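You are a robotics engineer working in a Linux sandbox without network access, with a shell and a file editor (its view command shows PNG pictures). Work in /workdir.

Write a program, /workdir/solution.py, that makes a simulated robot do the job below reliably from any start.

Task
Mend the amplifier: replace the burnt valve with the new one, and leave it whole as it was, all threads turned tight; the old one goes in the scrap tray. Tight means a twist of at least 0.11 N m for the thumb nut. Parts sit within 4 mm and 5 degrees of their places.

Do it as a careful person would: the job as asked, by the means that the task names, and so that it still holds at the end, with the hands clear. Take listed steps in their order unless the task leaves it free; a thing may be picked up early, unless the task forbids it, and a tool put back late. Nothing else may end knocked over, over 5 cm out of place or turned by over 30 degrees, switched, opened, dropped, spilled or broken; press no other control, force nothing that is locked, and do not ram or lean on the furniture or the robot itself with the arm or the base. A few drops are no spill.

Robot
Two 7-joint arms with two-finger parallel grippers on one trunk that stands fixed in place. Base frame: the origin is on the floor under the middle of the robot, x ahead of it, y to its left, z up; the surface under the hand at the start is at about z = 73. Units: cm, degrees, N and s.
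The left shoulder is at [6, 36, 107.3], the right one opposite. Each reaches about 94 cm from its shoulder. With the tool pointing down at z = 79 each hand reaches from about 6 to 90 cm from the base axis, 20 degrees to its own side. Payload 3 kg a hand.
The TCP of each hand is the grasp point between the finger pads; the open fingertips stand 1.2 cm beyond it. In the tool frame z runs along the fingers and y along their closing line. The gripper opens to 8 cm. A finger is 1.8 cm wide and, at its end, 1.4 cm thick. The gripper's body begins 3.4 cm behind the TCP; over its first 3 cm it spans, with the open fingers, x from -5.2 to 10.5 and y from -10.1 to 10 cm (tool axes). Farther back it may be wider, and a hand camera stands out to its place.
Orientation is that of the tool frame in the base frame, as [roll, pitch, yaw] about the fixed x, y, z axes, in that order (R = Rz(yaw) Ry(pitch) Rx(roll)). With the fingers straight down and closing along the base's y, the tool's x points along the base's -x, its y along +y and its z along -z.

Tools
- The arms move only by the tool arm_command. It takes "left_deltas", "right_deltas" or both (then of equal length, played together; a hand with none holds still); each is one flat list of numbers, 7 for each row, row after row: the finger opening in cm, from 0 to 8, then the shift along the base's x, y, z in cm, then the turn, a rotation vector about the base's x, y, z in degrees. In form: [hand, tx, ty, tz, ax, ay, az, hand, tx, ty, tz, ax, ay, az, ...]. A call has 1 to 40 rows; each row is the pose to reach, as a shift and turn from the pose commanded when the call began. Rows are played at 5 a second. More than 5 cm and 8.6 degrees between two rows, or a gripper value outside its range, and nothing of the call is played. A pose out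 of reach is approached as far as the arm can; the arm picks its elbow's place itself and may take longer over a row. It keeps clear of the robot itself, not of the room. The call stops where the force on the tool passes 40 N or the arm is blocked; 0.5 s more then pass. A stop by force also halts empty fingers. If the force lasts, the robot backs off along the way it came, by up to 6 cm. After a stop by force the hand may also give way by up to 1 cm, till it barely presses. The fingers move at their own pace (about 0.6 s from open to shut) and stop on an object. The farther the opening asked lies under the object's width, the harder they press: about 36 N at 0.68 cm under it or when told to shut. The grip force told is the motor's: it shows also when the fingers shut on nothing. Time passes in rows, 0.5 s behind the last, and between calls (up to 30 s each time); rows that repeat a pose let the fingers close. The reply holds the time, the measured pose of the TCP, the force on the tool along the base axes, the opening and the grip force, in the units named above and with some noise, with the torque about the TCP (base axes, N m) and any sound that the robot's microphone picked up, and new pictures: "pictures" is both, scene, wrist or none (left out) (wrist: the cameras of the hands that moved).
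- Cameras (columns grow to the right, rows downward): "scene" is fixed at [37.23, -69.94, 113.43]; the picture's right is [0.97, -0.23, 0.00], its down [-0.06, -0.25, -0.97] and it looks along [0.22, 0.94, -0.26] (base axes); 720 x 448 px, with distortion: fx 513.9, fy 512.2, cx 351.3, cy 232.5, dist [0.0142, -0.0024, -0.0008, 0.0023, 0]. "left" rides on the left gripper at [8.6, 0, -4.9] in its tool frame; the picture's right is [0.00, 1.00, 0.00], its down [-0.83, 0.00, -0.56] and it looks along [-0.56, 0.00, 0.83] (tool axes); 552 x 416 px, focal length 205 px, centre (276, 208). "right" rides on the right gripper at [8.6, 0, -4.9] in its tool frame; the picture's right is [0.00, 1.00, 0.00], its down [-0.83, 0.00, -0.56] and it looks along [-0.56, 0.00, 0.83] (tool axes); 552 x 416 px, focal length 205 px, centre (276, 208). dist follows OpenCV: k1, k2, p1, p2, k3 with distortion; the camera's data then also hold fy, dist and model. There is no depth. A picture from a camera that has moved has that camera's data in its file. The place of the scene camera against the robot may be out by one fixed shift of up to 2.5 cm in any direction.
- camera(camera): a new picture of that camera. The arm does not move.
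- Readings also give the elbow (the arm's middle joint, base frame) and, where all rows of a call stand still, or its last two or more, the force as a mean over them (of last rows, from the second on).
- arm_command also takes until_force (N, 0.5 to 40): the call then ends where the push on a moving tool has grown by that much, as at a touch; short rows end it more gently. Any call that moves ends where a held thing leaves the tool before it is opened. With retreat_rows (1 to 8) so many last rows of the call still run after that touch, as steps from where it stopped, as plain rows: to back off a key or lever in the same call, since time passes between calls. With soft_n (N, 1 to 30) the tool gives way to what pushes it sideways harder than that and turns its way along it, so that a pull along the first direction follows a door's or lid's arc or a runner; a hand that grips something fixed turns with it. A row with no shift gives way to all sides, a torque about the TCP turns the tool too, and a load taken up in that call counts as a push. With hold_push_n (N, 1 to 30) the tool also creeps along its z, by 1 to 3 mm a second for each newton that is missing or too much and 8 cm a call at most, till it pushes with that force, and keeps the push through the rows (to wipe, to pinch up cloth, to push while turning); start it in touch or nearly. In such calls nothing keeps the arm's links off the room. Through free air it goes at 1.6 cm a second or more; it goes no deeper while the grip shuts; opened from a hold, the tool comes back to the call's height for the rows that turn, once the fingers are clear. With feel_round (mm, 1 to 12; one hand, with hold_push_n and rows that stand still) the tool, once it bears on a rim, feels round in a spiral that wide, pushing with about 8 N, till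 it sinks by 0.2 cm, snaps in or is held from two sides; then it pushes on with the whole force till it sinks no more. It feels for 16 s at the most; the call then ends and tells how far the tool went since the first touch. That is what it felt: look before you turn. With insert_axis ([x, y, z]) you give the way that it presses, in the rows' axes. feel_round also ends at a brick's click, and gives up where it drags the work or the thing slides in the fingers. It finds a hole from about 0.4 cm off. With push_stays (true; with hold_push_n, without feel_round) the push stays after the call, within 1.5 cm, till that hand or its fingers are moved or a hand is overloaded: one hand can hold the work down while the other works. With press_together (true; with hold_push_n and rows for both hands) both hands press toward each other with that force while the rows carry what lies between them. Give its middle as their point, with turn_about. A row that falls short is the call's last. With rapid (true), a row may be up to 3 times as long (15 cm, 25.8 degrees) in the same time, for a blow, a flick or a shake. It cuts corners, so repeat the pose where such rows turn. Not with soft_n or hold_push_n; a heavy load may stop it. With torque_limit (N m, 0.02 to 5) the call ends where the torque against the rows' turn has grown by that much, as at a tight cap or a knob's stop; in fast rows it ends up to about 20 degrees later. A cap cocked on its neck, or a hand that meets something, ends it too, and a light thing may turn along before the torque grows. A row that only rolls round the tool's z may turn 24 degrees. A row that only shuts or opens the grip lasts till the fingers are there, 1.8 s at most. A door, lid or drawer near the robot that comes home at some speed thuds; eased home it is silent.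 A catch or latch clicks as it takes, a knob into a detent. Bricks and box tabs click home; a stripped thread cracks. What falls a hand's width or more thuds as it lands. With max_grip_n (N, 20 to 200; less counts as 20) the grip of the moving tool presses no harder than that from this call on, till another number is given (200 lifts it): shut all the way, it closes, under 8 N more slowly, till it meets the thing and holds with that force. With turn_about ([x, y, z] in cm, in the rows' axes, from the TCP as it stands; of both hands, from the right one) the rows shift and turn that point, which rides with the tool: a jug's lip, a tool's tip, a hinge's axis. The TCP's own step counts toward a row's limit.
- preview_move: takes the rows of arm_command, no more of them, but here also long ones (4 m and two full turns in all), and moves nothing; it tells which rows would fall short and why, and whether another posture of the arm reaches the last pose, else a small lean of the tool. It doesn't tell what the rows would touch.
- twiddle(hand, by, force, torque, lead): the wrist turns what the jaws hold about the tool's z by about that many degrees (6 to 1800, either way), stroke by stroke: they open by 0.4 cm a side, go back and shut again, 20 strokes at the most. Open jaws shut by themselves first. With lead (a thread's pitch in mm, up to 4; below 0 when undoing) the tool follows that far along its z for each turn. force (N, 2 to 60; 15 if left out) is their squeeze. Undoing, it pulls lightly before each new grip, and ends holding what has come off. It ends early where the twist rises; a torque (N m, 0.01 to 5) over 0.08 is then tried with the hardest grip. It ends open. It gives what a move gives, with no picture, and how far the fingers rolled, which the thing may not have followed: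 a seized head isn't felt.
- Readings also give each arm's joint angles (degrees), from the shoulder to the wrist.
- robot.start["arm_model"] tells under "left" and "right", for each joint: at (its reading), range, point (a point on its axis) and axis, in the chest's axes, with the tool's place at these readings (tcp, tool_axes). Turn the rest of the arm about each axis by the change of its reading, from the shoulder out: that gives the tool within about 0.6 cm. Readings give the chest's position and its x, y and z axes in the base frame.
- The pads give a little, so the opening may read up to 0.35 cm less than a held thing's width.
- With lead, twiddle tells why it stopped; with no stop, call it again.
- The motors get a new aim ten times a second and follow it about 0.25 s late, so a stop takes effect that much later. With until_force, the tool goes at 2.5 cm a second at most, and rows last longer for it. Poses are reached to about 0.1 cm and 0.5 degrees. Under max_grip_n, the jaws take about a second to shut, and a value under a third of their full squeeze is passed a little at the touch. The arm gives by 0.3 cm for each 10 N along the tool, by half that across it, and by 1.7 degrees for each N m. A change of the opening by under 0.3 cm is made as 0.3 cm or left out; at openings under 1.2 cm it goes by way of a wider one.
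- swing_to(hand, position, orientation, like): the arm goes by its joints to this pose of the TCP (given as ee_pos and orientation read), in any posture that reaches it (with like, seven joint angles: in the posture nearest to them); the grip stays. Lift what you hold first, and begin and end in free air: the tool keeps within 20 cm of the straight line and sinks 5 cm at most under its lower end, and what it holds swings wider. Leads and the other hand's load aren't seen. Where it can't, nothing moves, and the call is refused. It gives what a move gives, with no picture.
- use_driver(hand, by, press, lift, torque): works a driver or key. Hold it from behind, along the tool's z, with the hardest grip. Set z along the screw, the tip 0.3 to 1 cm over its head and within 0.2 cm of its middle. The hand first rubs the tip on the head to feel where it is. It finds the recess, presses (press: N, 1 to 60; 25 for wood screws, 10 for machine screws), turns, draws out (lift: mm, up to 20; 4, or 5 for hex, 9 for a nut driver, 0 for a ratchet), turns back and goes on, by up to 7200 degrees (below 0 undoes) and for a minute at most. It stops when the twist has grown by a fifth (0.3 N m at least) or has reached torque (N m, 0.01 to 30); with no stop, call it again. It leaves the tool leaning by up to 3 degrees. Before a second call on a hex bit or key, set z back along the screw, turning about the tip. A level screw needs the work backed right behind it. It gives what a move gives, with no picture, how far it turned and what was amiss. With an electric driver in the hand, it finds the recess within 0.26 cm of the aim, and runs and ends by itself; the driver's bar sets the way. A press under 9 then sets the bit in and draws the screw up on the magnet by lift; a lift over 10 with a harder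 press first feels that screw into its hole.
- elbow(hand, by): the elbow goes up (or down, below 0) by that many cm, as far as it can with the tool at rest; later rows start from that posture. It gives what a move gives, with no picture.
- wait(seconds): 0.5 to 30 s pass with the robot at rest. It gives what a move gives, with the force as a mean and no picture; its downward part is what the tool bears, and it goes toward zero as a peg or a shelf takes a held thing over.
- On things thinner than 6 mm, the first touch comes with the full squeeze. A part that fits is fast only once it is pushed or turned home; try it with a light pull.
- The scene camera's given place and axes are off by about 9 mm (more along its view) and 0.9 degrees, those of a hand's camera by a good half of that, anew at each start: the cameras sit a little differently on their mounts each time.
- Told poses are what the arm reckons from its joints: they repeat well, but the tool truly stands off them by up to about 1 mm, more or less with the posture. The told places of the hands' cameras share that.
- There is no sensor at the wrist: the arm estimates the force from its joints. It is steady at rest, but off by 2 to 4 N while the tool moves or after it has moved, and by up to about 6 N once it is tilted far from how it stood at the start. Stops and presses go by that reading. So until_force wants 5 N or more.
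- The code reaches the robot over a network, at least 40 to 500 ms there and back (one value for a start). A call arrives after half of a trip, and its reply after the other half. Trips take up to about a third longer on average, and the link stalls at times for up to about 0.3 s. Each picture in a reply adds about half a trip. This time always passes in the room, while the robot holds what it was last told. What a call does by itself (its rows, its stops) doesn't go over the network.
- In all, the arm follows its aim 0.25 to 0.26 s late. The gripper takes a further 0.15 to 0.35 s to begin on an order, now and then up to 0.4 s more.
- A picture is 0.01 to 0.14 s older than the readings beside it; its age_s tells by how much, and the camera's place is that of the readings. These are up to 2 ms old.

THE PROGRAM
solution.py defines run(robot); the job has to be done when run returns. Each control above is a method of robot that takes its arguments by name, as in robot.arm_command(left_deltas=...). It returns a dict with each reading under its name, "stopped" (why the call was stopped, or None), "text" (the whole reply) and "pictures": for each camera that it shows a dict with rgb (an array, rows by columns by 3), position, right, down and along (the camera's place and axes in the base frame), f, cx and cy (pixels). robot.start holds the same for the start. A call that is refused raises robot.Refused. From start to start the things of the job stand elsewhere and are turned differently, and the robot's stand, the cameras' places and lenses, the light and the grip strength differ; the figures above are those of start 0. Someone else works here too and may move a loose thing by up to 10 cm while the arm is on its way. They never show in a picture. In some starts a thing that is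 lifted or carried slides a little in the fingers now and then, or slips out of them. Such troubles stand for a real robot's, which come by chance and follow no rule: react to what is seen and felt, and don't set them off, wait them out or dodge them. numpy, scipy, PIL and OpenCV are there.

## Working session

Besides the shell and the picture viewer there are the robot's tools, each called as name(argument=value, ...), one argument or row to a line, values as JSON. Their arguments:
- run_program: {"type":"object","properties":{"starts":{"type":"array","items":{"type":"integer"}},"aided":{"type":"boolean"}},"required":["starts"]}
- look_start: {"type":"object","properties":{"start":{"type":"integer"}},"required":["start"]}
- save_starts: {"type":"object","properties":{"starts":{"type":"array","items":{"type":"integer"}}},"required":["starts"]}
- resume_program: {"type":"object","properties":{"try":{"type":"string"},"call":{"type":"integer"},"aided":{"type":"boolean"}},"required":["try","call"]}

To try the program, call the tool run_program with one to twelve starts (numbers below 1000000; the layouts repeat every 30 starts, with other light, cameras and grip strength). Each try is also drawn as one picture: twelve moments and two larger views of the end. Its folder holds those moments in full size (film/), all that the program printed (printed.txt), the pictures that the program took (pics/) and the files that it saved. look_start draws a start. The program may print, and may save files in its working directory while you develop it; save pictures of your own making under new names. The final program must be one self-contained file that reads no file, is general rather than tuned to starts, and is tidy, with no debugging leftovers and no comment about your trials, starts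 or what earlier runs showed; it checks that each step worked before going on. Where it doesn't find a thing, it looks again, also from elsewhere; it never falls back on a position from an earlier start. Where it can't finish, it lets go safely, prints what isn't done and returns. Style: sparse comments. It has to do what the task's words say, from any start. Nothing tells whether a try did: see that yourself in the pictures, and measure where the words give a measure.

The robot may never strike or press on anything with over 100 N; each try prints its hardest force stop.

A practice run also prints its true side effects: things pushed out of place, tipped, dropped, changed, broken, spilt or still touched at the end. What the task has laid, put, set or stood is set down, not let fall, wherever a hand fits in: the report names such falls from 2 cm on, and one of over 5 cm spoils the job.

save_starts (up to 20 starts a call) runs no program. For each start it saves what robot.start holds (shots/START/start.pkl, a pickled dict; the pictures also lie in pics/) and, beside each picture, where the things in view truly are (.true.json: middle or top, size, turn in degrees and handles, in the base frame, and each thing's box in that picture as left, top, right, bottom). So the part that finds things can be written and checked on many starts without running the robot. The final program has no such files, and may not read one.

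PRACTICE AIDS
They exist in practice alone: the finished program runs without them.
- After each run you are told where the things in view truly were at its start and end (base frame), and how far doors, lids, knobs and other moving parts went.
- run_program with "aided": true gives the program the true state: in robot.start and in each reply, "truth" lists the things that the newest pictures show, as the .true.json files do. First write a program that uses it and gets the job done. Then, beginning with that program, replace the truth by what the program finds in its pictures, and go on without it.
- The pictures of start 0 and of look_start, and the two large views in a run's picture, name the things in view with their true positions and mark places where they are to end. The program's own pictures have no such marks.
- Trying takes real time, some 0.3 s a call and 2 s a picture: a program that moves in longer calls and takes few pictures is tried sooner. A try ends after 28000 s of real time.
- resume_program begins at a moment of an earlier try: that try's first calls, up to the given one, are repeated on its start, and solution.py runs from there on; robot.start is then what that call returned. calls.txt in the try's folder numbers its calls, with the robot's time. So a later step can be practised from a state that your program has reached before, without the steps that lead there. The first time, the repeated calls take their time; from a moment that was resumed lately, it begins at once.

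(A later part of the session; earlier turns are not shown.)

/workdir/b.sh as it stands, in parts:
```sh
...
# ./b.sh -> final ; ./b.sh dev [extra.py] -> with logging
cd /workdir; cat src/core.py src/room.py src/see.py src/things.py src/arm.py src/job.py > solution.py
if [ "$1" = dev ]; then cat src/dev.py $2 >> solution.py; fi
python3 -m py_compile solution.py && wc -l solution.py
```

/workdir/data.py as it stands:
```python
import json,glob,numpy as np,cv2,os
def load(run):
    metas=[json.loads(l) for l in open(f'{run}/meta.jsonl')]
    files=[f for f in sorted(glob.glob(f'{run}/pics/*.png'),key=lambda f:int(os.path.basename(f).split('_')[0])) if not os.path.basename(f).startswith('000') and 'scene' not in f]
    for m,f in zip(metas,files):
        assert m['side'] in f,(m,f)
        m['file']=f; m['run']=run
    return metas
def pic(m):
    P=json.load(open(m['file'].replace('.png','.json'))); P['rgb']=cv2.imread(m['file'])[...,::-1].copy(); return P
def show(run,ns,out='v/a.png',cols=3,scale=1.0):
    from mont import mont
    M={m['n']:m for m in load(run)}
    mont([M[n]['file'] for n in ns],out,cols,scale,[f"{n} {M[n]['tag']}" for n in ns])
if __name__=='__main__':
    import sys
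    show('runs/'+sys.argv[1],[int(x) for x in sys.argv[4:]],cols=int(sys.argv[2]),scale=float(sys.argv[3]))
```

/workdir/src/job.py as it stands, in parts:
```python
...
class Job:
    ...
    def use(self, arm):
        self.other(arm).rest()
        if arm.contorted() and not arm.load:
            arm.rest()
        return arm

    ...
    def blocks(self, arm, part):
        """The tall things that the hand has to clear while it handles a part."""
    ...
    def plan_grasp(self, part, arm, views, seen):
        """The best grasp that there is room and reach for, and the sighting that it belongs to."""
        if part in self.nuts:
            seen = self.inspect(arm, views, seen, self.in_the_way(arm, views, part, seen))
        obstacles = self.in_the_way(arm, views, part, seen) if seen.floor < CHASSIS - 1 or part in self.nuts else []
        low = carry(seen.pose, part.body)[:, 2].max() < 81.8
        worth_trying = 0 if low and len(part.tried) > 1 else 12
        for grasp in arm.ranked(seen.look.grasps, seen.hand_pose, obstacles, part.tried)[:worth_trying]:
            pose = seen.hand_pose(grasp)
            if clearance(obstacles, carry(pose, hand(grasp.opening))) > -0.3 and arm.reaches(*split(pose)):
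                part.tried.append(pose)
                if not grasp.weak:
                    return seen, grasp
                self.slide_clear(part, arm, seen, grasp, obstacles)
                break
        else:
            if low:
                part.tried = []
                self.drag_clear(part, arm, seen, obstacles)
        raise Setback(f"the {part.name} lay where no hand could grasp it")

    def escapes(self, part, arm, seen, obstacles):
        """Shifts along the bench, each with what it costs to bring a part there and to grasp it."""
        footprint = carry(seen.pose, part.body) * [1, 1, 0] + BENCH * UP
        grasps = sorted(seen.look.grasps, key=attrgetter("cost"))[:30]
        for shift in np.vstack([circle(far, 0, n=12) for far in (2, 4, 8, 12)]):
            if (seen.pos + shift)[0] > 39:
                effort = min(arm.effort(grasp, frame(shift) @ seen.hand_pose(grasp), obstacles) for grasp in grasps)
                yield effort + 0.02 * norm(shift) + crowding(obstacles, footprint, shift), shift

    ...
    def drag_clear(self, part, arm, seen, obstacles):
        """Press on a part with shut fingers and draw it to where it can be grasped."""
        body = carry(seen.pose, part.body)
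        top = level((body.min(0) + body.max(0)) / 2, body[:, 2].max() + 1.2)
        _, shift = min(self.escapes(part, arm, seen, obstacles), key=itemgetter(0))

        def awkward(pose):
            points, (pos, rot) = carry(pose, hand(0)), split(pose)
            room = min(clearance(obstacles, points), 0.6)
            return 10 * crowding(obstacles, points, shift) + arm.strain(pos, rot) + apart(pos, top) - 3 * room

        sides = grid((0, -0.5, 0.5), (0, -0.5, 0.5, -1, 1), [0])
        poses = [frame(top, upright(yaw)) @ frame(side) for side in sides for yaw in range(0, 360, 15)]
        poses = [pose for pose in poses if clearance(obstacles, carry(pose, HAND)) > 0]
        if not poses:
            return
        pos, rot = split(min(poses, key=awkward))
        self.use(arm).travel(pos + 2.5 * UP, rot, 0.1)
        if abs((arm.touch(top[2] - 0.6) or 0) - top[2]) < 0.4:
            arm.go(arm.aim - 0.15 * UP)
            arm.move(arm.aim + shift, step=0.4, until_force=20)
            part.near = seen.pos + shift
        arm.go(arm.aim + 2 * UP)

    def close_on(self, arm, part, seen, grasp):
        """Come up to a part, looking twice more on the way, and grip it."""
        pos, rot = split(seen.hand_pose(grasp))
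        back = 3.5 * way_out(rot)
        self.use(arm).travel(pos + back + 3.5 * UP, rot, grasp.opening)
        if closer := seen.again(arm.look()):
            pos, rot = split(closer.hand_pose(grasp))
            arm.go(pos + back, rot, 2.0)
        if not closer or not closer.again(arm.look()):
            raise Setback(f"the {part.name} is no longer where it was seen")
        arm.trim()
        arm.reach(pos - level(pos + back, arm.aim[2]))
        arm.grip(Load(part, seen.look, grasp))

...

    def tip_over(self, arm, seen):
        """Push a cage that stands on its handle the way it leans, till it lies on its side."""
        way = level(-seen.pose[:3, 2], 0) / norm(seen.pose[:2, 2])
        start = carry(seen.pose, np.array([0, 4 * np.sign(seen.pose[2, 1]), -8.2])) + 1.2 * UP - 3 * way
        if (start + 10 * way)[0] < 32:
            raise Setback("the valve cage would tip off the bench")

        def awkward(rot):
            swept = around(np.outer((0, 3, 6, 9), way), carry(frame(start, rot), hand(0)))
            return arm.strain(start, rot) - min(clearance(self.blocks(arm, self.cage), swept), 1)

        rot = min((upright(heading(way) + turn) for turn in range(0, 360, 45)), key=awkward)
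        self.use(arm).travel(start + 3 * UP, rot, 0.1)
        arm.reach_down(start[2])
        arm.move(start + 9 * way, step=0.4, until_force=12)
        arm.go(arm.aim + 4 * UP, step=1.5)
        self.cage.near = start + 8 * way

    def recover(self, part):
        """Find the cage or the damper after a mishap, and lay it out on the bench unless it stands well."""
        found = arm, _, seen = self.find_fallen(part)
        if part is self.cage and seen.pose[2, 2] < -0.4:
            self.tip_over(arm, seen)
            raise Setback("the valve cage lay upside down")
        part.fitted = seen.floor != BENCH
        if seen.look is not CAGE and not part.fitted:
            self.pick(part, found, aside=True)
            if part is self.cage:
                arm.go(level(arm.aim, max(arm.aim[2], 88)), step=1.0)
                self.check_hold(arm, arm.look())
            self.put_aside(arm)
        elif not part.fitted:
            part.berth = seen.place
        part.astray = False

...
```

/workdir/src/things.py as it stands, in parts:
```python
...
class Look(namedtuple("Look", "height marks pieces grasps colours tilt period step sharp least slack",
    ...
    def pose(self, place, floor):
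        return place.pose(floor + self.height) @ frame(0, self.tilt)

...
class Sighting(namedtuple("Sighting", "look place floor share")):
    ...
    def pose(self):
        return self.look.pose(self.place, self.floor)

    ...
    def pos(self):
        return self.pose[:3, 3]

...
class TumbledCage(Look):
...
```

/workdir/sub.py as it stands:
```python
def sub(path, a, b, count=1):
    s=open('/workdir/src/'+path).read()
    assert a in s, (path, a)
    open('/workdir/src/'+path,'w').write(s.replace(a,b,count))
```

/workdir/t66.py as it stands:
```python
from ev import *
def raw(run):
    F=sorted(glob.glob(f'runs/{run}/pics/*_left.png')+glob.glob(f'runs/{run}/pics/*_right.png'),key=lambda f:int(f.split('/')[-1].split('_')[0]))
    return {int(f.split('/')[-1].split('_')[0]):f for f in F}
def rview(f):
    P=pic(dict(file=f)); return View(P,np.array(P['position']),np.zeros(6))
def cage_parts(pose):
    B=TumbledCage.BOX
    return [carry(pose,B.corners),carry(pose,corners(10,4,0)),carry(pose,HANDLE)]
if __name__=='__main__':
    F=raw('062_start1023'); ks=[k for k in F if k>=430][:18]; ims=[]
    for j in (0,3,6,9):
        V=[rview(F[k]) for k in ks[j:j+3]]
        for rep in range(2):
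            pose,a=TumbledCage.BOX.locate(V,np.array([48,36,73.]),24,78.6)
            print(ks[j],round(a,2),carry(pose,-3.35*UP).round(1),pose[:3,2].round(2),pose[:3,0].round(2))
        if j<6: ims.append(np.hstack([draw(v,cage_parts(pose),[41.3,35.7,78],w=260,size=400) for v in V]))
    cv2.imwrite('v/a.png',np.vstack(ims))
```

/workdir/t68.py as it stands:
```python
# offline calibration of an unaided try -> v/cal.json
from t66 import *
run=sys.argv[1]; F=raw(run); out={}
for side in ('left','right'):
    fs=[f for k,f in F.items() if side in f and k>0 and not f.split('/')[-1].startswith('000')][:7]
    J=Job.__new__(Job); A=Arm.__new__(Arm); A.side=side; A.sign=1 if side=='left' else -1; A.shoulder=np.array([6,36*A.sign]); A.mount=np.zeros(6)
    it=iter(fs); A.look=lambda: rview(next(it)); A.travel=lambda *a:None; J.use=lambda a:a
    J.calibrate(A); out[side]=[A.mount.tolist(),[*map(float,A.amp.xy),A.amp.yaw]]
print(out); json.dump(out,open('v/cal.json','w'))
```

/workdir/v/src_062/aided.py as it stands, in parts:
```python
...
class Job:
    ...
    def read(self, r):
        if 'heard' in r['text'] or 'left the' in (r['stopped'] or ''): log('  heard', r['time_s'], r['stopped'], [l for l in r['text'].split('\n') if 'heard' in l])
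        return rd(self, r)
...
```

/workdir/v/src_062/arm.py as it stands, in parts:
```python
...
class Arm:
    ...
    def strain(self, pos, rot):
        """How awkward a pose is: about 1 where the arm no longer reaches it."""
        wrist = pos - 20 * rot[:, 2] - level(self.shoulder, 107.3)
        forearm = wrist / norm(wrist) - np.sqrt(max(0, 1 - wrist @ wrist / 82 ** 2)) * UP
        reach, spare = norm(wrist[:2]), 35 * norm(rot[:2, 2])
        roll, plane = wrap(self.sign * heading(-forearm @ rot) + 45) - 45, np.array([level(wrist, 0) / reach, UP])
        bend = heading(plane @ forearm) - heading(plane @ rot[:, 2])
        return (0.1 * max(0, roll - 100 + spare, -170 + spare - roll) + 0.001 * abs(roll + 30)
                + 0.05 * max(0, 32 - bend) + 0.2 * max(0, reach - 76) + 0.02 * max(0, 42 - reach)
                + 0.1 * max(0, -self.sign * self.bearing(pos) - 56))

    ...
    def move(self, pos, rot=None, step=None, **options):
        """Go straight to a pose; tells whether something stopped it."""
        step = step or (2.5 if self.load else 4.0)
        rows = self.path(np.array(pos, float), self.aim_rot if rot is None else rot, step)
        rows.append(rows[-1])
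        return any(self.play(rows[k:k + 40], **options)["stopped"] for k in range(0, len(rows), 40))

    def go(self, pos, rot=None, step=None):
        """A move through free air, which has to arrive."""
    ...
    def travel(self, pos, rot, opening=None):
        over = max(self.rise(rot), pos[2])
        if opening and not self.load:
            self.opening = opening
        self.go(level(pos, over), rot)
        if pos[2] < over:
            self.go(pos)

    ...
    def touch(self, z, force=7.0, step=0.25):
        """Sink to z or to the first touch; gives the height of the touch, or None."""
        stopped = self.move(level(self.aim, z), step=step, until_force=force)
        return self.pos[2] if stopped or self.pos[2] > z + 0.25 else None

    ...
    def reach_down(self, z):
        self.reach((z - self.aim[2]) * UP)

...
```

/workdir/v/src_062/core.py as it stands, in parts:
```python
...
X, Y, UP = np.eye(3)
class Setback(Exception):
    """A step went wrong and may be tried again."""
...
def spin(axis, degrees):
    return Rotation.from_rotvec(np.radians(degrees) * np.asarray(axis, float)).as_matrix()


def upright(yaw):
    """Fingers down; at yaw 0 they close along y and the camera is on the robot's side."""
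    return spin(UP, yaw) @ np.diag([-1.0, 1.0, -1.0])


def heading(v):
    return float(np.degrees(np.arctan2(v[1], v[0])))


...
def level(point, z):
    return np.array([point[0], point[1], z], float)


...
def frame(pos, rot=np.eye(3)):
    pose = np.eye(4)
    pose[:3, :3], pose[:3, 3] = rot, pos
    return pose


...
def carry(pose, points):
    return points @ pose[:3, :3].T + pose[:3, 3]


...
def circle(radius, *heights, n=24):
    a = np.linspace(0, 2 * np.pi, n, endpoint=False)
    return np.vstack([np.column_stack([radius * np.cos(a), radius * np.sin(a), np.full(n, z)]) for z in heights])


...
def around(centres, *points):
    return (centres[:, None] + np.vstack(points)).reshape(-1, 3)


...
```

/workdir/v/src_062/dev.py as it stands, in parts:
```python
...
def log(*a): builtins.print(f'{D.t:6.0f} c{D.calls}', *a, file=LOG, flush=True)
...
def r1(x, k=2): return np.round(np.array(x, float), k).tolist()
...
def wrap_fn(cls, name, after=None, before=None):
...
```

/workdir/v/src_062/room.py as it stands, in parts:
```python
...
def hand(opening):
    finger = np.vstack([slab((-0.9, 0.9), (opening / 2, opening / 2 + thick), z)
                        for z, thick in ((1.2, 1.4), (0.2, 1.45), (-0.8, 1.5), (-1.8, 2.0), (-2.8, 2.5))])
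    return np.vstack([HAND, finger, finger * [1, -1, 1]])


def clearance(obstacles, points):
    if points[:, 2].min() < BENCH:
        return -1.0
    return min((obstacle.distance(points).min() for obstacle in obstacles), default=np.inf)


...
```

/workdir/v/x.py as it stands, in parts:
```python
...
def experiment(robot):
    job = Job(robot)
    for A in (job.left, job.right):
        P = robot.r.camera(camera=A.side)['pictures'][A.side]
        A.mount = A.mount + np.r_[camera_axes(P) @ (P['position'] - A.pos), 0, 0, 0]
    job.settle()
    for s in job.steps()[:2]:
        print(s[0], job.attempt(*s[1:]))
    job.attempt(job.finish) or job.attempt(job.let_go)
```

```bash
cd /workdir; head -40 runs/063_start1023/log.txt | cut -c1-230; python3 data.py 063_start1023 3 0.9 7 8 9 2>&1 | tail -2
```

```text
   875 c376 STEP 11 valve cage
   887 c382   #3 anyhow [39.5, 35.5, 75.6] 0.62
   910 c385    POSTURE left True [46.0, 32.0, 106.0] [-48.2, -38.7, 49.1, 144.3, 30.7, 66.8, 59.7]
   914 c388   #6 anyhow [39.4, 35.5, 75.5] 0.76
   914 c388   #6 fallen left ? [39.41, 35.49, 75.54] yaw -82.4 share 0.76 | err [-1.89, -0.21] z 78.1 yaw -82.0 tilt 144 up [-0.57, -0.09, -0.81] x [0.13, -0.99, 0.01]
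   940 c393 PRINT Setback: the valve cage lay upside down
   958 c400    POSTURE left True [46.0, 34.0, 106.0] [-53.0, -40.9, 51.0, 144.2, 32.9, 68.1, 57.1]
   962 c403   #9 anyhow [41.2, 36.1, 76.9] 0.8
   962 c403   #9 fallen left ? [41.17, 36.1, 76.9] yaw -86.5 share 0.80 | err [-3.23, -0.1] z 77.6 yaw -86.0 tilt 102 up [-0.97, -0.06, -0.24] x [0.06, -1.0, -0.0]
   962 c404    preview left hand would fall short: row 5, 6 (row 5: joint 4 at its end (1 is at the shoulder); short by 2.2 cm and 14.0 degrees; another  ['left hand would fall short', 'pictures', 'stopped', 'text', 'truth']
   962 c405    preview left hand would fall short: row 7, 8, 9 (row 7: joint 4 at its end (1 is at the shoulder); short by 0.4 cm and 3.0 degrees; anothe 
   962 c405 PRINT Setback: the valve cage lay where no hand could grasp it
   992 c411    POSTURE left True [46.0, 33.0, 106.0] [-52.6, -41.5, 51.7, 144.1, 33.5, 68.4, 57.0]
   996 c414   #12 anyhow [41.1, 36.1, 77.2] 0.85
   996 c414   #12 fallen left ? [41.14, 36.06, 77.18] yaw -86.2 share 0.85 | err [-3.26, -0.14] z 77.6 yaw -86.0 tilt 102 up [-0.97, -0.07, -0.22] x [0.07, -1.0, 0.0]
   996 c415    preview left hand would fall short: row 5, 6 (row 5: joint 4 at its end (1 is at the shoulder); short by 2.1 cm and 12.0 degrees; another  
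   996 c416    preview left hand would fall short: row 7, 8, 9 (row 7: joint 4 at its end (1 is at the shoulder); short by 0.3 cm and 2.0 degrees; anothe 
   996 c416 PRINT Setback: the valve cage lay where no hand could grasp it
  1026 c422    POSTURE left True [46.0, 33.0, 106.0] [-52.0, -41.2, 51.2, 144.3, 33.7, 68.1, 57.2]
  1030 c425   #15 anyhow [41.2, 36.1, 77.2] 0.85
  1030 c425   #15 fallen left ? [41.15, 36.1, 77.22] yaw -86.3 share 0.85 | err [-3.25, -0.1] z 77.6 yaw -86.0 tilt 102 up [-0.97, -0.06, -0.22] x [0.06, -1.0, 0.0]
  1030 c426    preview left hand would fall short: row 5, 6 (row 5: joint 4 at its end (1 is at the shoulder); short by 2.0 cm and 11.0 degrees; another  
  1030 c427    preview left hand would fall short: row 7, 8, 9 (row 7: joint 4 at its end (1 is at the shoulder); short by 0.4 cm and 3.0 degrees; anothe 
  1030 c427 PRINT Setback: the valve cage lay where no hand could grasp it
  1061 c433    POSTURE left True [46.0, 33.0, 106.0] [-52.6, -41.6, 51.5, 144.2, 34.0, 68.5, 56.9]
  1065 c436   #18 anyhow [41.1, 36.1, 77.2] 0.85
  1065 c436   #18 fallen left ? [41.14, 36.06, 77.23] yaw -86.2 share 0.85 | err [-3.26, -0.14] z 77.6 yaw -86.0 tilt 102 up [-0.97, -0.07, -0.22] x [0.07, -1.0, 0.01]
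  1065 c437    preview left hand would fall short: row 5, 6 (row 5: joint 4 at its end (1 is at the shoulder); short by 1.9 cm and 11.0 degrees; another  
  1065 c438    preview left hand would fall short: row 7, 8, 9 (row 7: joint 4 at its end (1 is at the shoulder); short by 0.3 cm and 2.0 degrees; anothe 
  1065 c438 PRINT Setback: the valve cage lay where no hand could grasp it
  1096 c444    POSTURE left True [46.0, 33.0, 106.0] [-52.2, -41.6, 51.4, 144.4, 33.7, 68.1, 57.4]
  1099 c447   #21 anyhow [41.2, 36.1, 77.2] 0.86
  1099 c447   #21 fallen left ? [41.16, 36.09, 77.23] yaw -86.5 share 0.86 | err [-3.24, -0.11] z 77.6 yaw -86.0 tilt 102 up [-0.97, -0.06, -0.22] x [0.06, -1.0, 0.0]
  1099 c448    preview left hand would fall short: row 5, 6 (row 5: joint 4 at its end (1 is at the shoulder); short by 2.0 cm and 11.0 degrees; another  
  1099 c449    preview left hand would fall short: row 7, 8, 9 (row 7: joint 4 at its end (1 is at the shoulder); short by 0.4 cm and 2.0 degrees; anothe 
  1099 c449 PRINT Setback: the valve cage lay where no hand could grasp it
  1130 c455    POSTURE left True [46.0, 33.0, 106.0] [-52.8, -41.8, 51.9, 144.1, 33.8, 68.6, 57.4]
  1134 c458   #24 anyhow [41.1, 36.1, 77.2] 0.86
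  1134 c458   #24 fallen left ? [41.14, 36.08, 77.24] yaw -86.2 share 0.86 | err [-3.26, -0.12] z 77.6 yaw -86.0 tilt 102 up [-0.97, -0.06, -0.22] x [0.07, -1.0, 0.0]
  1134 c459    preview left hand would fall short: row 5, 6 (row 5: joint 4 at its end (1 is at the shoulder); short by 2.1 cm and 12.0 degrees; another  
           ^^^^^^^^^^^^^^
AssertionError: ({'n': 2, 'call': 380, 'tag': 'find_fallen<recover<attempt', 'side': 'left', 'pos': [57.21, 35.05, 106.02], 'rot': [[-0.1357153657277193, -0.9907409776721048, -0.0036952221466527587], [-0.9907463314765725, 0.13572078157428819, -0.001255434019683425], [0.0017453283658983086, 0.0034906460986588493, -0.9999923845803572]], 'gap': 7.99, 'q': [-30.1, -6.1, 30.5, 126.3, 3.6, 59.1, 80.5], 'mount': [-0.2609052719105355, -4.5594646053827095, -8.62796597332454, 0.14768460202982084, -0.22660258996998064, 0.27992847772531776], 'amp': [58.57135495314766, 8.930698153933177, -0.08592373942484915], 'load': None, 'lpose': None, 'fitted': [False, False, False, False, False], 'truth': [{'name': 'valve cage', 'centre': [41.3, 35.7, 78.1], 'size': [20.0, 8.0, 12.7], 'yaw': -82.0, 'tilt': 144, 'foot_top_z': [70.6, 85.6]}, {'name': 'valve', 'centre': [58.6, 10.2, 83.3], 'size': [3.2, 3.2, 8.8], 'yaw': -90.0, 'tilt': 0, 'foot_top_z': [78.9, 87.6]}, {'name': 'valve', 'centre': [58.6, 4.4, 83.3], 'size': [3.2, 3.2, 8.8], 'yaw': 167.0, 'tilt': 0, 'foot_top_z': [78.9, 87.6]}, {'name': 'thumb nut', 'centre': [46.6, 25.5, 73.6], 'size': [2.0, 1.9, 1.3], 'yaw': -77.0, 'tilt': 0, 'foot_top_z': [73.0, 74.3]}, {'name': 'thumb nut', 'centre': [47.8, 31.7, 73.6], 'size': [2.0, 1.9, 1.3], 'yaw': -79.0, 'tilt': 0, 'foot_top_z': [73.0, 74.3]}, {'name': 'thumb nut', 'centre': [42.0, -13.4, 73.6], 'size': [2.0, 1.9, 1.3], 'yaw': -88.0, 'tilt': 0, 'foot_top_z':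 [73.0, 74.3]}, {'name': 'thumb nut', 'centre': [47.6, -13.5, 73.6], 'size': [2.0, 1.9, 1.3], 'yaw': -86.0, 'tilt': 0, 'foot_top_z': [73.0, 74.3]}, {'name': 'burnt valve', 'centre': [67.8, -13.7, 74.9], 'size': [3.2, 3.2, 8.8], 'yaw': 2.0, 'tilt': 92, 'foot_top_z': [72.7, 77.2]}, {'name': 'scrap', 'top': [68.4, -14.0, 73.4], 'size': [11.9, 7.9], 'yaw': -90.0}, {'name': 'open-coil pickup', 'centre': [56.8, -34.5, 74.2], 'size': [3.8, 8.4, 2.5], 'yaw': -87.0, 'tilt': 0, 'foot_top_z': [73.0, 75.5]}, {'name': 'jack box', 'centre': [59.7, 54.8, 73.9], 'size': [5.4, 4.0, 1.8], 'yaw': -87.0, 'tilt': 0, 'foot_top_z': [73.0, 74.8]}, {'name': 'saddle box', 'centre': [52.1, 55.0, 73.8], 'size': [5.8, 3.4, 1.7], 'yaw': -94.0, 'tilt': 0, 'foot_top_z': [73.0, 74.7]}, {'name': 'valve amp', 'centre': [61.1, 9.0, 81.4], 'size': [25.0, 16.3, 16.9], 'yaw': -90.0, 'tilt': 0, 'foot_top_z': [73.0, 89.9]}, {'name': 'covered pickup', 'centre': [56.8, -27.3, 74.2], 'size': [3.8, 8.4, 2.5], 'yaw': -94.0, 'tilt': 0, 'foot_top_z': [73.0, 75.5]}, {'name': 'guitar body', 'centre': [65.7, -63.0, 77.0], 'size': [42.6, 31.4, 7.2], 'yaw': -90.0, 'tilt': 0, 'foot_top_z': [73.4, 80.6]}, {'name': 'pin box', 'centre': [59.9, 64.2, 73.8], 'size': [5.2, 3.6, 1.6], 'yaw': -96.0, 'tilt': 0, 'foot_top_z': [73.0, 74.6]}]}, 'runs/063_start1023/pics/429_right.png')
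```

View /workdir/v/a.png

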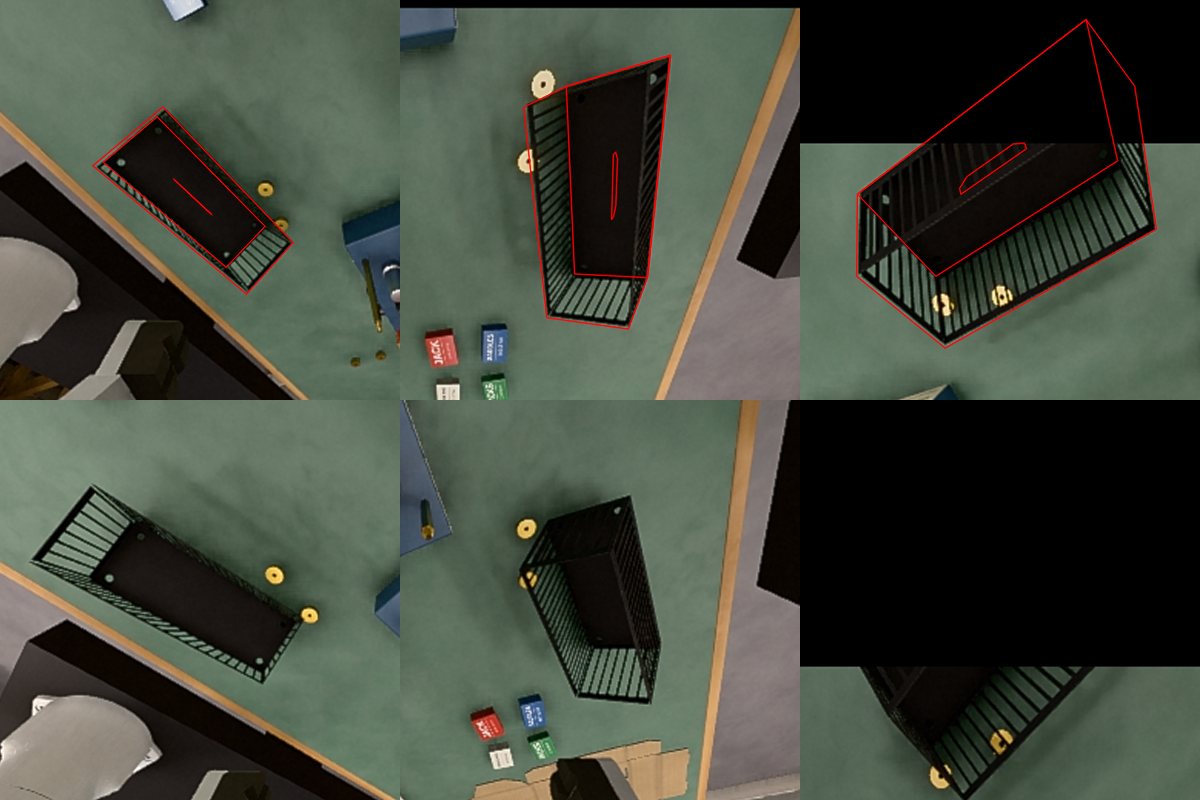

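```bash
cd /workdir; cp v/x.py v/x1023.py; grep -l "dragged valve cage" runs/*/log.txt; grep -A14 "DROPPED valve cage" runs/059_start166/log.txt | head -5 | cut -c1-200; grep -n "fallen\|dragged\|grip .*cage\|PRINT" runs/059_start166/log.txt | head -14 | cut -c1-220; grep -h "fallen.*up" runs/0[2-5]*/log.txt | grep -v "tilt [0-9] " | awk '{print $5,$7,$8,$9,$(NF-9),$(NF-8),$(NF-6),$(NF-5),$(NF-4)}' | sort -u | head -5
```

```text
runs/033_start4/log.txt
runs/034_start4/log.txt
runs/037_start5/log.txt
   454 c183   DROPPED valve cage [58.8, 26.1, 103.3] local [0.2, 12.0, 103.3]
   454 c183 PRINT Setback: the valve cage slipped out of the fingers
   476 c193   #33 anyhow [76.3, 18.5, 78.7] 0.47
   496 c199   #36 anyhow [72.8, 22.4, 83.9] 0.45
   514 c205   #39 anyhow [77.4, 41.8, 84.1] 0.33
15:   128 c56 PRINT Setback: the thumb nut slipped out of the fingers
25:   222 c88 PRINT Setback: the thumb nut slipped out of the fingers
35:   322 c121 PRINT Setback: the thumb nut slipped out of the fingers
49:   450 c180   grip left valve cage 0.94 36.4 [58.61, 14.06, 91.43] handy
53:   454 c183 PRINT Setback: the valve cage slipped out of the fingers
61:   594 c229   #51 fallen left ? [29.47, 37.05, 77.21] yaw -60.6 share 0.64 | err [2.87, 1.55] z 77.0 yaw 119.0 tilt 90 up [0.87, 0.49, 0.01] x [0.49, -0.87, -0.02]
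65:   614 c240   grip left valve cage 0.94 35.8 [31.76, 38.38, 77.43] ([0.0, 2.6, 4.4], 'z', [-0.43, -0.23, -0.87], 'turn', 90)
92:   744 c315 PRINT Setback: the new valve slipped out of the fingers
136:   957 c447   grip left valve cage 0.94 36.5 [59.03, 47.58, 85.14] handy
140:   960 c449 PRINT Setback: the valve cage slipped out of the fingers
142:   979 c458   #95 fallen left CAGE [60.48, 48.16, 82.7] yaw -0.9 share 0.90 | err [0.08, -0.04] z 79.3 yaw 179.0 tilt 0 up [0.0, 0.0, 1.0] x [1.0, -0.02, 0.0]
148:  1000 c470   grip left valve cage 0.94 35.8 [60.32, 48.18, 85.17] handy
179:  1198 c563 PRINT Setback: the thumb nut slipped out of the fingers
left [29.47, 37.05, 77.21] tilt 90 [0.87, 0.49, 0.01]
left [34.86, 15.32, 74.5] share 0.90 [0.0, 0.0, 1.0]
left [35.05, 23.92, 74.5] tilt 180 [0.0, 0.0, 1.0]
left [39.01, -12.09, 74.93] tilt 90 [-0.67, -0.74, 0.07]
left [39.99, 5.64, 74.5] share 0.90 [0.0, 0.0, 1.0]
```

```bash
cd /workdir && for r in 033_start4 034_start4 037_start5; do echo $r; grep -B3 -A3 "dragged valve cage" runs/$r/log.txt | head -16 | cut -c1-190; done
```

```text
033_start4
   756 c326 STEP 11 valve cage
   784 c338   #6 fallen left ? [73.53, 38.76, 77.04] yaw -84.0 share 0.85 | err [3.33, 0.46] z 77.0 yaw -84.0 tilt 90 tilt [0.99, 0.1, 0.02]
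   794 c341    stop left [65.31, 37.95, 82.21] touch
   797 c342   dragged valve cage [65.29, 42.77, 82.22] [73.53, 43.76, 77.04]
   797 c342 PRINT Setback: the valve cage lay where no hand could grasp it
   819 c352   #9 fallen left ? [73.53, 41.46, 77.15] yaw -87.6 share 0.83 | err [3.33, 0.16] z 77.0 yaw -87.0 tilt 90 tilt [1.0, 0.04, 0.03]
   828 c355    stop left [65.21, 41.2, 82.23] touch
   831 c356   dragged valve cage [65.31, 46.07, 82.23] [73.53, 46.46, 77.15]
   831 c356 PRINT Setback: the valve cage lay where no hand could grasp it
   839 c359    resid left [-0.1, 0.13, -0.36] [0.2, -0.3, 0.0] [65.0, 46.0, 96.0] q7 -23.2
   843 c361    resid left [-0.1, 0.18, -0.38] [-0.3, 0.0, -0.1] [75.0, 49.0, 106.0] q7 -117.6
   854 c367   #12 fallen left ? [73.37, 44.66, 77.08] yaw -92.8 share 0.81 | err [3.27, -0.14] z 77.0 yaw -93.0 tilt 90 tilt [1.0, -0.05, 0.02]
   865 c370    stop left [65.14, 45.01, 82.2] touch
   868 c371   dragged valve cage [65.23, 49.9, 82.22] [73.37, 49.66, 77.08]
   868 c371 PRINT Setback: the valve cage lay where no hand could grasp it
   876 c374    resid left [-0.14, 0.12, -0.35] [0.1, 0.2, 0.1] [65.0, 50.0, 96.0] q7 -27.7
034_start4
   756 c326 STEP 11 valve cage
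   784 c338   #6 fallen left ? [73.53, 38.81, 77.02] yaw -83.8 share 0.84 | err [3.33, 0.51] z 77.0 yaw -84.0 tilt 90 tilt [0.99, 0.11, 0.02]
   793 c341    stop left [68.7, 38.29, 82.21] touch
   798 c342   dragged valve cage [68.78, 46.13, 82.22] [73.53, 46.81, 77.02]
   798 c342 PRINT Setback: the valve cage lay where no hand could grasp it
   805 c345    resid left [-0.13, 0.21, -0.33] [0.0, 0.2, -0.0] [69.0, 46.0, 96.0] q7 -36.3
   821 c353   #9 fallen left ? [73.68, 44.35, 77.08] yaw -90.5 share 0.80 | err [3.38, 0.05] z 77.0 yaw -90.0 tilt 90 tilt [1.0, -0.01, 0.02]
   830 c356    stop left [68.89, 44.35, 82.22] touch
   837 c357   dragged valve cage [68.95, 32.43, 82.22] [73.68, 32.35, 77.08]
   837 c357 PRINT Setback: the valve cage lay where no hand could grasp it
   844 c360    resid left [-0.11, -0.06, -0.31] [-0.1, 0.1, 0.0] [69.0, 32.0, 96.0] q7 -8.8
   849 c362    resid left [-0.02, -0.05, -0.3] [0.1, 0.0, -0.1] [75.0, 35.0, 106.0] q7 -115.9
--
   863 c368    resid left [-0.1, -0.14, -0.34] [0.1, 0.2, -0.2] [69.0, 34.0, 96.0] q7 -26.1
   865 c369    resid left [-0.1, -0.1, -0.36] [0.2, 0.3, -0.2] [69.0, 34.0, 84.0] q7 -23.9
   868 c370    stop left [68.93, 33.9, 82.22] touch
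037_start5
  1013 c489    preview left hand would fall short: row 5 (row 5: joint 2, 4 at its end (1 is at the shoulder); short by 16.3 cm and 0.0 degrees; another  
  1013 c490    preview left hand would fall short: row 4, 5 (row 4: joint 2, 4 at its end (1 is at the shoulder); short by 1.9 cm and 7.0 degrees; anothe 
  1022 c493    stop left [44.21, 37.92, 82.23] touch
  1025 c494   dragged valve cage [48.17, 37.89, 82.21] [43.7, 36.22, 77.05]
  1025 c494 PRINT Setback: the valve cage lay where no hand could grasp it
  1047 c504   #29 fallen left ? [43.65, 36.13, 77.21] yaw -67.2 share 0.86 | err [-3.05, -1.27] z 77.0 yaw -67.0 tilt 90 tilt [-0.92, -0.39, 0.02]
  1051 c509   #30 berth [60.6, 38.0] -45.0
```

```bash
cd /workdir && python3 - <<'E'
from sub import sub
sub('job.py','''        low = carry(seen.pose, part.body)[:, 2].max() < 81.8
''','''        low = seen.pos[2] < 81 and carry(seen.pose, part.body)[:, 2].max() < 84
''')
sub('job.py','''        if abs((arm.touch(top[2] - 0.6) or 0) - top[2]) < 0.4:
''','''        leeway = 1.8 if part is self.cage else 0.4
        if abs((arm.touch(top[2] - leeway - 0.2) or 0) - top[2]) < leeway:
''')
sub('arm.py','''                + 0.1 * max(0, -self.sign''','''                + 0.06 * max(0, 33 - reach) + 0.1 * max(0, -self.sign''')
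E
sed -i 's/job.steps()\[:2\]/job.steps()[:1]/' v/x1023.py; ./b.sh dev v/x1023.py
```

```text
2043 solution.py
```

resume_program(
  try="062_start1023",
  call=373,
  aided=true,
)

```text
start 1023: the program ran to its end; ended at 1510 s after 228 calls; force stops 0; side effects: none; picture: runs/064_start1023/film.png
truly, at the start (base frame, cm): valve cage middle [58.6, 9.0, 85.5], turned -90.0 degrees; valve middle [58.6, 10.2, 83.3], turned -90.0 degrees; valve middle [38.2, -0.2, 74.5], turned 176.0 degrees; thumb nut middle [55.8, 17.8, 89.5], turned -90.0 degrees; thumb nut middle [61.4, 17.8, 89.5], turned -90.0 degrees; thumb nut middle [55.8, 0.2, 89.5], turned -90.0 degrees; thumb nut middle [61.4, 0.2, 89.5], turned -90.0 degrees; burnt valve middle [58.6, 4.4, 83.3], turned -90.0 degrees; scrap top [68.3, -14.0, 73.4], turned -90.0 degrees; valve amp middle [61.1, 9.0, 81.4], turned -90.0 degrees; covered pickup middle [56.8, -27.3, 74.2], turned -94.0 degrees; valve holder middle [55.3, -12.5, 73.9], turned -90.0 degrees; scrap tray middle [68.3, -14.0, 74.6], turned -90.0 degrees; open-coil pickup middle [56.8, -34.5, 74.2], turned -87.0 degrees; tailpiece middle [71.3, -28.0, 73.7], turned -93.0 degrees; guitar bridge middle [70.8, -34.5, 73.6], turned -86.0 degrees
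truly, at the end (base frame, cm): valve cage middle [58.6, 9.0, 85.5], turned -90.0 degrees; valve middle [58.6, 4.4, 83.3], turned 167.0 degrees; thumb nut middle [47.0, 25.0, 73.6], turned -97.0 degrees; thumb nut middle [47.8, 32.6, 73.6], turned -94.0 degrees; thumb nut middle [42.0, -13.4, 73.6], turned -88.0 degrees; thumb nut middle [47.6, -13.5, 73.6], turned -86.0 degrees; burnt valve middle [67.8, -13.7, 74.9], turned 2.0 degrees; scrap top [68.4, -14.0, 73.4], turned -90.0 degrees; open-coil pickup middle [56.8, -34.5, 74.2], turned -87.0 degrees; covered pickup middle [56.8, -27.3, 74.2], turned -94.0 degrees; guitar body middle [65.7, -63.0, 77.0], turned -90.0 degrees; guitar bridge middle [70.8, -34.5, 73.6], turned -86.0 degrees
truly, parts that move: brown parts box right back ear turns from 90 (shut) to 0 (open) degrees: 0 at the start, 0 to 0 on the way, 0 at the end; brown parts box right side turns from 90 (shut) to 0 (open) degrees: 0 at the start, 0 to 0 on the way, 0 at the end
942 Setback: the valve cage lay upside down
1000 Setback: the valve cage lay where no hand could grasp it
1084 Setback: the valve cage lay where no hand could grasp it
1142 Setback: the valve cage lay where no hand could grasp it
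1201 Setback: the valve cage lay where no hand could grasp it
1259 Setback: the valve cage lay where no hand could grasp it
1318 Setback: the valve cage lay where no hand could grasp it
1374 Setback: there is no room to lay the valve cage down
1492 put the cage back True
```

```bash
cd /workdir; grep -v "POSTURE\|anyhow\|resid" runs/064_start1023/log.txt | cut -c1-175
```

```text
   875 c376 STEP 11 valve cage
   915 c388   #6 fallen left ? [39.47, 35.44, 75.46] yaw -81.8 share 0.75 | err [-1.83, -0.26] z 78.1 yaw -82.0 tilt 144 up [-0.57, -0.09, -0.81] x [0.14, -0.99, 0.01]
   942 c393 PRINT Setback: the valve cage lay upside down
   963 c403   #9 fallen left ? [41.04, 36.11, 77.0] yaw -86.5 share 0.80 | err [-3.16, -0.09] z 77.7 yaw -87.0 tilt 103 up [-0.97, -0.06, -0.24] x [0.06, -1.0, 0.01]
   963 c404    preview left hand would fall short: row 7, 8, 9 (row 7: joint 4 at its end (1 is at the shoulder); short by 0.6 cm and 5.0 degrees; anothe ['left hand would fal
   963 c405    preview left hand would fall short: row 5, 6 (row 5: joint 4 at its end (1 is at the shoulder); short by 2.3 cm and 14.0 degrees; another  
   990 c408    stop left [45.83, 36.48, 83.66] touch
  1000 c411   dragged valve cage [57.73, 36.39, 85.42] [53.04, 36.11, 77.0]
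  1000 c411 PRINT Setback: the valve cage lay where no hand could grasp it
  1050 c427   #15 fallen left ? [41.02, 36.41, 76.87] yaw -91.9 share 0.85 | err [-3.18, 0.21] z 77.6 yaw -92.0 tilt 102 up [-0.98, 0.03, -0.21] x [-0.03, -1.0, -0.0]
  1050 c428    preview left hand would fall short: row 7, 8, 9 (row 7: joint 4 at its end (1 is at the shoulder); short by 0.3 cm and 2.0 degrees; anothe 
  1050 c429    preview left hand would fall short: row 5, 6 (row 5: joint 4 at its end (1 is at the shoulder); short by 2.0 cm and 12.0 degrees; another  
  1076 c432    stop left [45.82, 36.31, 83.49] touch
  1084 c435   dragged valve cage [49.79, 43.19, 85.25] [45.02, 43.34, 76.87]
  1084 c435 PRINT Setback: the valve cage lay where no hand could grasp it
  1108 c446   #18 fallen left ? [40.23, 37.38, 77.06] yaw -94.0 share 0.83 | err [-3.27, 0.28] z 77.5 yaw -94.0 tilt 100 up [-0.98, 0.07, -0.17] x [-0.07, -1.0, 0.01]
  1108 c447    preview left hand would fall short: row 7, 8 (row 7: joint 4 at its end (1 is at the shoulder); short by 2.2 cm and 15.0 degrees; another  
  1108 c448    preview left hand would fall short: row 6, 7 (row 6: joint 4 at its end (1 is at the shoulder); short by 2.2 cm and 15.0 degrees; another  
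  1135 c451    stop left [45.15, 37.13, 83.35] touch
  1142 c454   dragged valve cage [51.98, 41.07, 85.08] [47.16, 41.38, 77.06]
  1142 c454 PRINT Setback: the valve cage lay where no hand could grasp it
  1166 c465   #21 fallen left ? [40.85, 38.25, 77.06] yaw -95.0 share 0.85 | err [-3.25, 0.25] z 77.5 yaw -95.0 tilt 100 up [-0.98, 0.08, -0.18] x [-0.09, -1.0, 0.01]
  1166 c466    preview left hand would fall short: row 7, 8 (row 7: joint 4 at its end (1 is at the shoulder); short by 1.6 cm and 12.0 degrees; another  
  1166 c467    preview left hand would fall short: row 6, 7 (row 6: joint 4 at its end (1 is at the shoulder); short by 1.7 cm and 11.0 degrees; another  
  1194 c470    stop left [45.57, 37.88, 83.29] touch
  1201 c473   dragged valve cage [52.47, 41.82, 85.13] [47.78, 42.25, 77.06]
  1201 c473 PRINT Setback: the valve cage lay where no hand could grasp it
  1224 c484   #24 fallen left ? [41.75, 39.48, 77.14] yaw -97.3 share 0.85 | err [-3.25, 0.38] z 77.5 yaw -97.0 tilt 101 up [-0.98, 0.12, -0.18] x [-0.13, -0.99, -0.0]
  1224 c485    preview left hand would fall short: row 7 (row 7: joint 4 at its end (1 is at the shoulder); short by 0.8 cm and 6.0 degrees; another post 
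  1224 c486    preview left hand would fall short: row 6 (row 6: joint 4 at its end (1 is at the shoulder); short by 0.8 cm and 5.0 degrees; another post 
  1252 c489    stop left [46.53, 38.88, 83.37] touch
  1259 c492   dragged valve cage [50.48, 45.81, 85.1] [45.75, 46.41, 77.14]
  1259 c492 PRINT Setback: the valve cage lay where no hand could grasp it
  1283 c503   #27 fallen left ? [40.94, 40.69, 77.1] yaw -98.7 share 0.87 | err [-3.26, 0.39] z 77.5 yaw -98.0 tilt 99 up [-0.98, 0.14, -0.14] x [-0.15, -0.99, 0.04]
  1283 c504    preview left hand would fall short: row 6, 7 (row 6: joint 4 at its end (1 is at the shoulder); short by 0.4 cm and 2.0 degrees; another p 
  1283 c505    preview left hand would fall short: row 6, 7 (row 6: joint 4 at its end (1 is at the shoulder); short by 2.2 cm and 15.0 degrees; another  
  1283 c506    preview left hand would fall short: row 7, 8 (row 7: joint 4 at its end (1 is at the shoulder); short by 0.5 cm and 3.0 degrees; another p 
  1283 c507    preview left hand would fall short: row 6, 7, 8 (row 6: joint 4 at its end (1 is at the shoulder); short by 0.3 cm and 2.0 degrees; anothe 
  1311 c510    stop left [45.71, 39.98, 83.23] touch
  1318 c513   dragged valve cage [53.66, 39.97, 85.03] [48.94, 40.69, 77.1]
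  1318 c513 PRINT Setback: the valve cage lay where no hand could grasp it
  1343 c524   #30 fallen left ? [48.12, 42.07, 78.08] yaw -111.6 share 0.89 | err [-3.08, 1.17] z 77.7 yaw -112.0 tilt 90 up [-0.93, 0.37, 0.03] x [-0.37, -0.93, 0.06]
  1374 c535 PRINT Setback: there is no room to lay the valve cage down
  1398 c545   #38 fallen left ? [48.21, 42.22, 77.52] yaw -111.7 share 0.87 | err [-2.99, 1.32] z 77.7 yaw -112.0 tilt 90 up [-0.93, 0.37, 0.01] x [-0.37, -0.93, 0.04]
  1415 c549   #39 berth [57.6, 37.9] -90.0
  1423 c553   #40 again ? [48.21, 42.22, 77.52] yaw -111.7 share 0.87 | err [-1.19, 10.22] z 73.7 yaw -92.0 tilt 4
  1425 c555   #41 again ? [48.21, 42.22, 77.52] yaw -111.7 share 0.87 | err [-1.19, 10.22] z 73.7 yaw -92.0 tilt 4
  1431 c558   grip left valve cage 0.92 39.5 [45.79, 43.23, 77.85] ([-0.0, -2.6, 4.8], 'z', [0.29, -0.16, -0.94], 'turn', 89)
  1435 c561   swing [-57.0, -0.0, 0.0] up [-0.49, 0.23, 0.84] [0.77]
  1435 c561   #42 hold SLID pose [0.0, 0.56, 2.72] 0.0 now ([0.0, 0.56, 2.72], 0.0) | true [-0.24, 1.42, 5.86] tilt 35
  1445 c565    stop left [57.75, 37.91, 85.53] touch
  1453 c570   #43 check_amp [0.04, -0.05] 0.1 alike 0.75
  1453 c570   #43 again DAMPER [58.62, 7.27, 88.0] yaw -90.1 share 0.99 | err [0.02, -0.13] z 87.3 yaw -90.0 tilt 0
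  1456 c572   #44 find left CAGE [57.76, 37.65, 82.7] yaw -90.3 share 0.98 | err [0.06, -0.05] z 79.3 yaw -90.0 tilt 0
  1461 c576   #45 again CAGE [57.7, 37.68, 82.7] yaw -90.3 share 0.97 | err [0.0, -0.02] z 79.3 yaw -90.0 tilt 0
  1463 c578   #46 again CAGE [57.71, 37.66, 82.7] yaw -90.4 share 0.88 | err [0.01, -0.04] z 79.3 yaw -90.0 tilt 0
  1470 c581   grip left valve cage 0.92 39.7 [57.71, 37.65, 85.22] handy
  1477 c585   #47 hold  pose [0.0, 0.0, 2.5] 0.0 now ([0.03, 0.0, 2.5], 0.0) | true [0.18, -0.02, 5.88] tilt 0
  1488 c589    stop left [58.61, 8.93, 91.45] touch
  1492 c592   #48 again CAGE [58.59, 8.91, 88.9] yaw -89.9 share 0.95 | err [-0.01, -0.09] z 85.5 yaw -90.0 tilt 0
  1492 c592 PRINT put the cage back True
  1492 c592 STEP 12
  1500 c595   #49 check_amp [0.04, 0.08] 0.2 alike 0.77
  1500 c595   NUTS [(-97.0, 73.6), (-94.0, 73.6), (-88.0, 73.6), (-86.0, 73.6)]
  1510 c599 END cpu 197
```

```bash
cd /workdir && python3 - <<'E'
from sub import sub
s=open('src/job.py').read()
a=s.index('    def tip_over('); b=s.index('    def recover(')
open('src/job.py','w').write(s[:a]+s[b:])
sub('job.py','''        if part is self.cage and seen.pose[2, 2] < -0.4:
            self.tip_over(arm, seen)
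            raise Setback("the valve cage lay upside down")
''','')
sub('job.py','''        low = seen.pos[2] < 81 and carry(seen.pose, part.body)[:, 2].max() < 84
''','''        low = seen.pos[2] < 81
''')
sub('job.py','''        leeway = 1.8 if part is self.cage else 0.4
        if abs((arm.touch(top[2] - leeway - 0.2) or 0) - top[2]) < leeway:
''','''        if abs((arm.touch(top[2] - 0.6) or 0) - top[2]) < 0.4:
''')
sub('job.py','''                self.drag_clear(part, arm, seen, obstacles)
''','''                (self.shove if part is self.cage else self.drag_clear)(part, arm, seen, obstacles)
''')
sub('job.py','''    def escapes(self, part, arm, seen, obstacles):''','''    def escapes(self, part, arm, seen, obstacles, ways=circle(1, 0, n=12)):''')
sub('job.py','''np.vstack([circle(far, 0, n=12) for far in (2, 4, 8, 12)]):''','''np.vstack([far * ways for far in (2, 4, 8, 12)]):''')
sub('job.py','''    def close_on(self''','''    def shove(self, cage, arm, seen, obstacles):
        """Push the fallen cage to where it can be grasped; upside down, it is pushed till it tips on to its side."""
        lean, body = level(-seen.pose[:3, 2], 0), carry(seen.pose, TumbledCage.BOX.corners)
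        upper, pushes = body[body[:, 2].argsort()[-4:]], []
        if seen.pose[2, 2] > -0.5:
            options = self.escapes(cage, arm, seen, obstacles, circle(1, 0, n=4) @ spin(UP, seen.place.yaw).T)
        else:
            options = [(0, 7 * lean / norm(lean))] * bool((seen.pos + 15 * lean)[0] > 31)
        for (cost, shift), turn in product(options, range(0, 360, 45)):
            way, rot = shift / norm(shift), upright(heading(shift) + turn)
            start = upper[(upper @ way).argsort()[:2]].mean(0) - 0.8 * UP - 3.5 * way
            swept = around(np.outer((0, 0.5, 1), shift + 2.5 * way), carry(frame(start, rot), hand(0)))
            if (room := clearance(self.blocks(arm, cage), swept)) > 0:
                pushes.append((cost + arm.strain(start, rot) - min(room, 0.6), start, rot, shift + 2.5 * way))
        if pushes:
            _, start, rot, shift = min(pushes, key=itemgetter(0))
            self.use(arm).travel(start + 3 * UP, rot, 0.1)
            arm.reach_down(start[2])
            arm.move(start + shift, step=0.4, until_force=12)
            arm.go(arm.aim + 4 * UP, step=1.5)
            cage.near = seen.pos + 0.7 * shift

    def close_on(self''')
open('src/dev.py','a').write('''wrap_fn(Job, 'shove', after=lambda j, o, p, A, *a: log('  shoved', r1(A.pos), r1(A.rot[:, 1]), r1(p.near)))
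''')
E
awk 'length>120' src/{core,room,see,things,arm,job}.py; ./b.sh dev v/x1023.py
```

```text
2044 solution.py
```

resume_program(
  try="062_start1023",
  call=373,
  aided=true,
)

```text
start 1023: the program ran to its end; ended at 1152 s after 104 calls; force stops 0; side effects: none; picture: runs/065_start1023/film.png
truly, at the start (base frame, cm): valve cage middle [58.6, 9.0, 85.5], turned -90.0 degrees; valve middle [58.6, 10.2, 83.3], turned -90.0 degrees; valve middle [38.2, -0.2, 74.5], turned 176.0 degrees; thumb nut middle [55.8, 17.8, 89.5], turned -90.0 degrees; thumb nut middle [61.4, 17.8, 89.5], turned -90.0 degrees; thumb nut middle [55.8, 0.2, 89.5], turned -90.0 degrees; thumb nut middle [61.4, 0.2, 89.5], turned -90.0 degrees; burnt valve middle [58.6, 4.4, 83.3], turned -90.0 degrees; scrap top [68.3, -14.0, 73.4], turned -90.0 degrees; valve amp middle [61.1, 9.0, 81.4], turned -90.0 degrees; covered pickup middle [56.8, -27.3, 74.2], turned -94.0 degrees; valve holder middle [55.3, -12.5, 73.9], turned -90.0 degrees; scrap tray middle [68.3, -14.0, 74.6], turned -90.0 degrees; open-coil pickup middle [56.8, -34.5, 74.2], turned -87.0 degrees; tailpiece middle [71.3, -28.0, 73.7], turned -93.0 degrees; guitar bridge middle [70.8, -34.5, 73.6], turned -86.0 degrees
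truly, at the end (base frame, cm): valve cage middle [58.6, 8.9, 85.5], turned -90.0 degrees; valve middle [58.6, 10.2, 83.3], turned -90.0 degrees; valve middle [58.6, 4.4, 83.3], turned 167.0 degrees; thumb nut middle [46.9, 25.2, 73.6], turned -86.0 degrees; thumb nut middle [56.4, 31.7, 73.8], turned -85.0 degrees; thumb nut middle [42.0, -13.4, 73.6], turned -88.0 degrees; thumb nut middle [47.6, -13.5, 73.6], turned -86.0 degrees; burnt valve middle [67.8, -13.7, 74.9], turned 2.0 degrees; scrap top [68.4, -14.0, 73.4], turned -90.0 degrees; open-coil pickup middle [56.8, -34.5, 74.2], turned -87.0 degrees; covered pickup middle [56.8, -27.3, 74.2], turned -94.0 degrees; guitar body middle [65.7, -63.0, 77.0], turned -90.0 degrees; guitar bridge middle [70.8, -34.5, 73.6], turned -86.0 degrees
942 Setback: the valve cage lay where no hand could grasp it
994 Setback: the valve cage lay where no hand could grasp it
1053 Setback: the valve cage slipped out of the fingers
1134 put the cage back True
```

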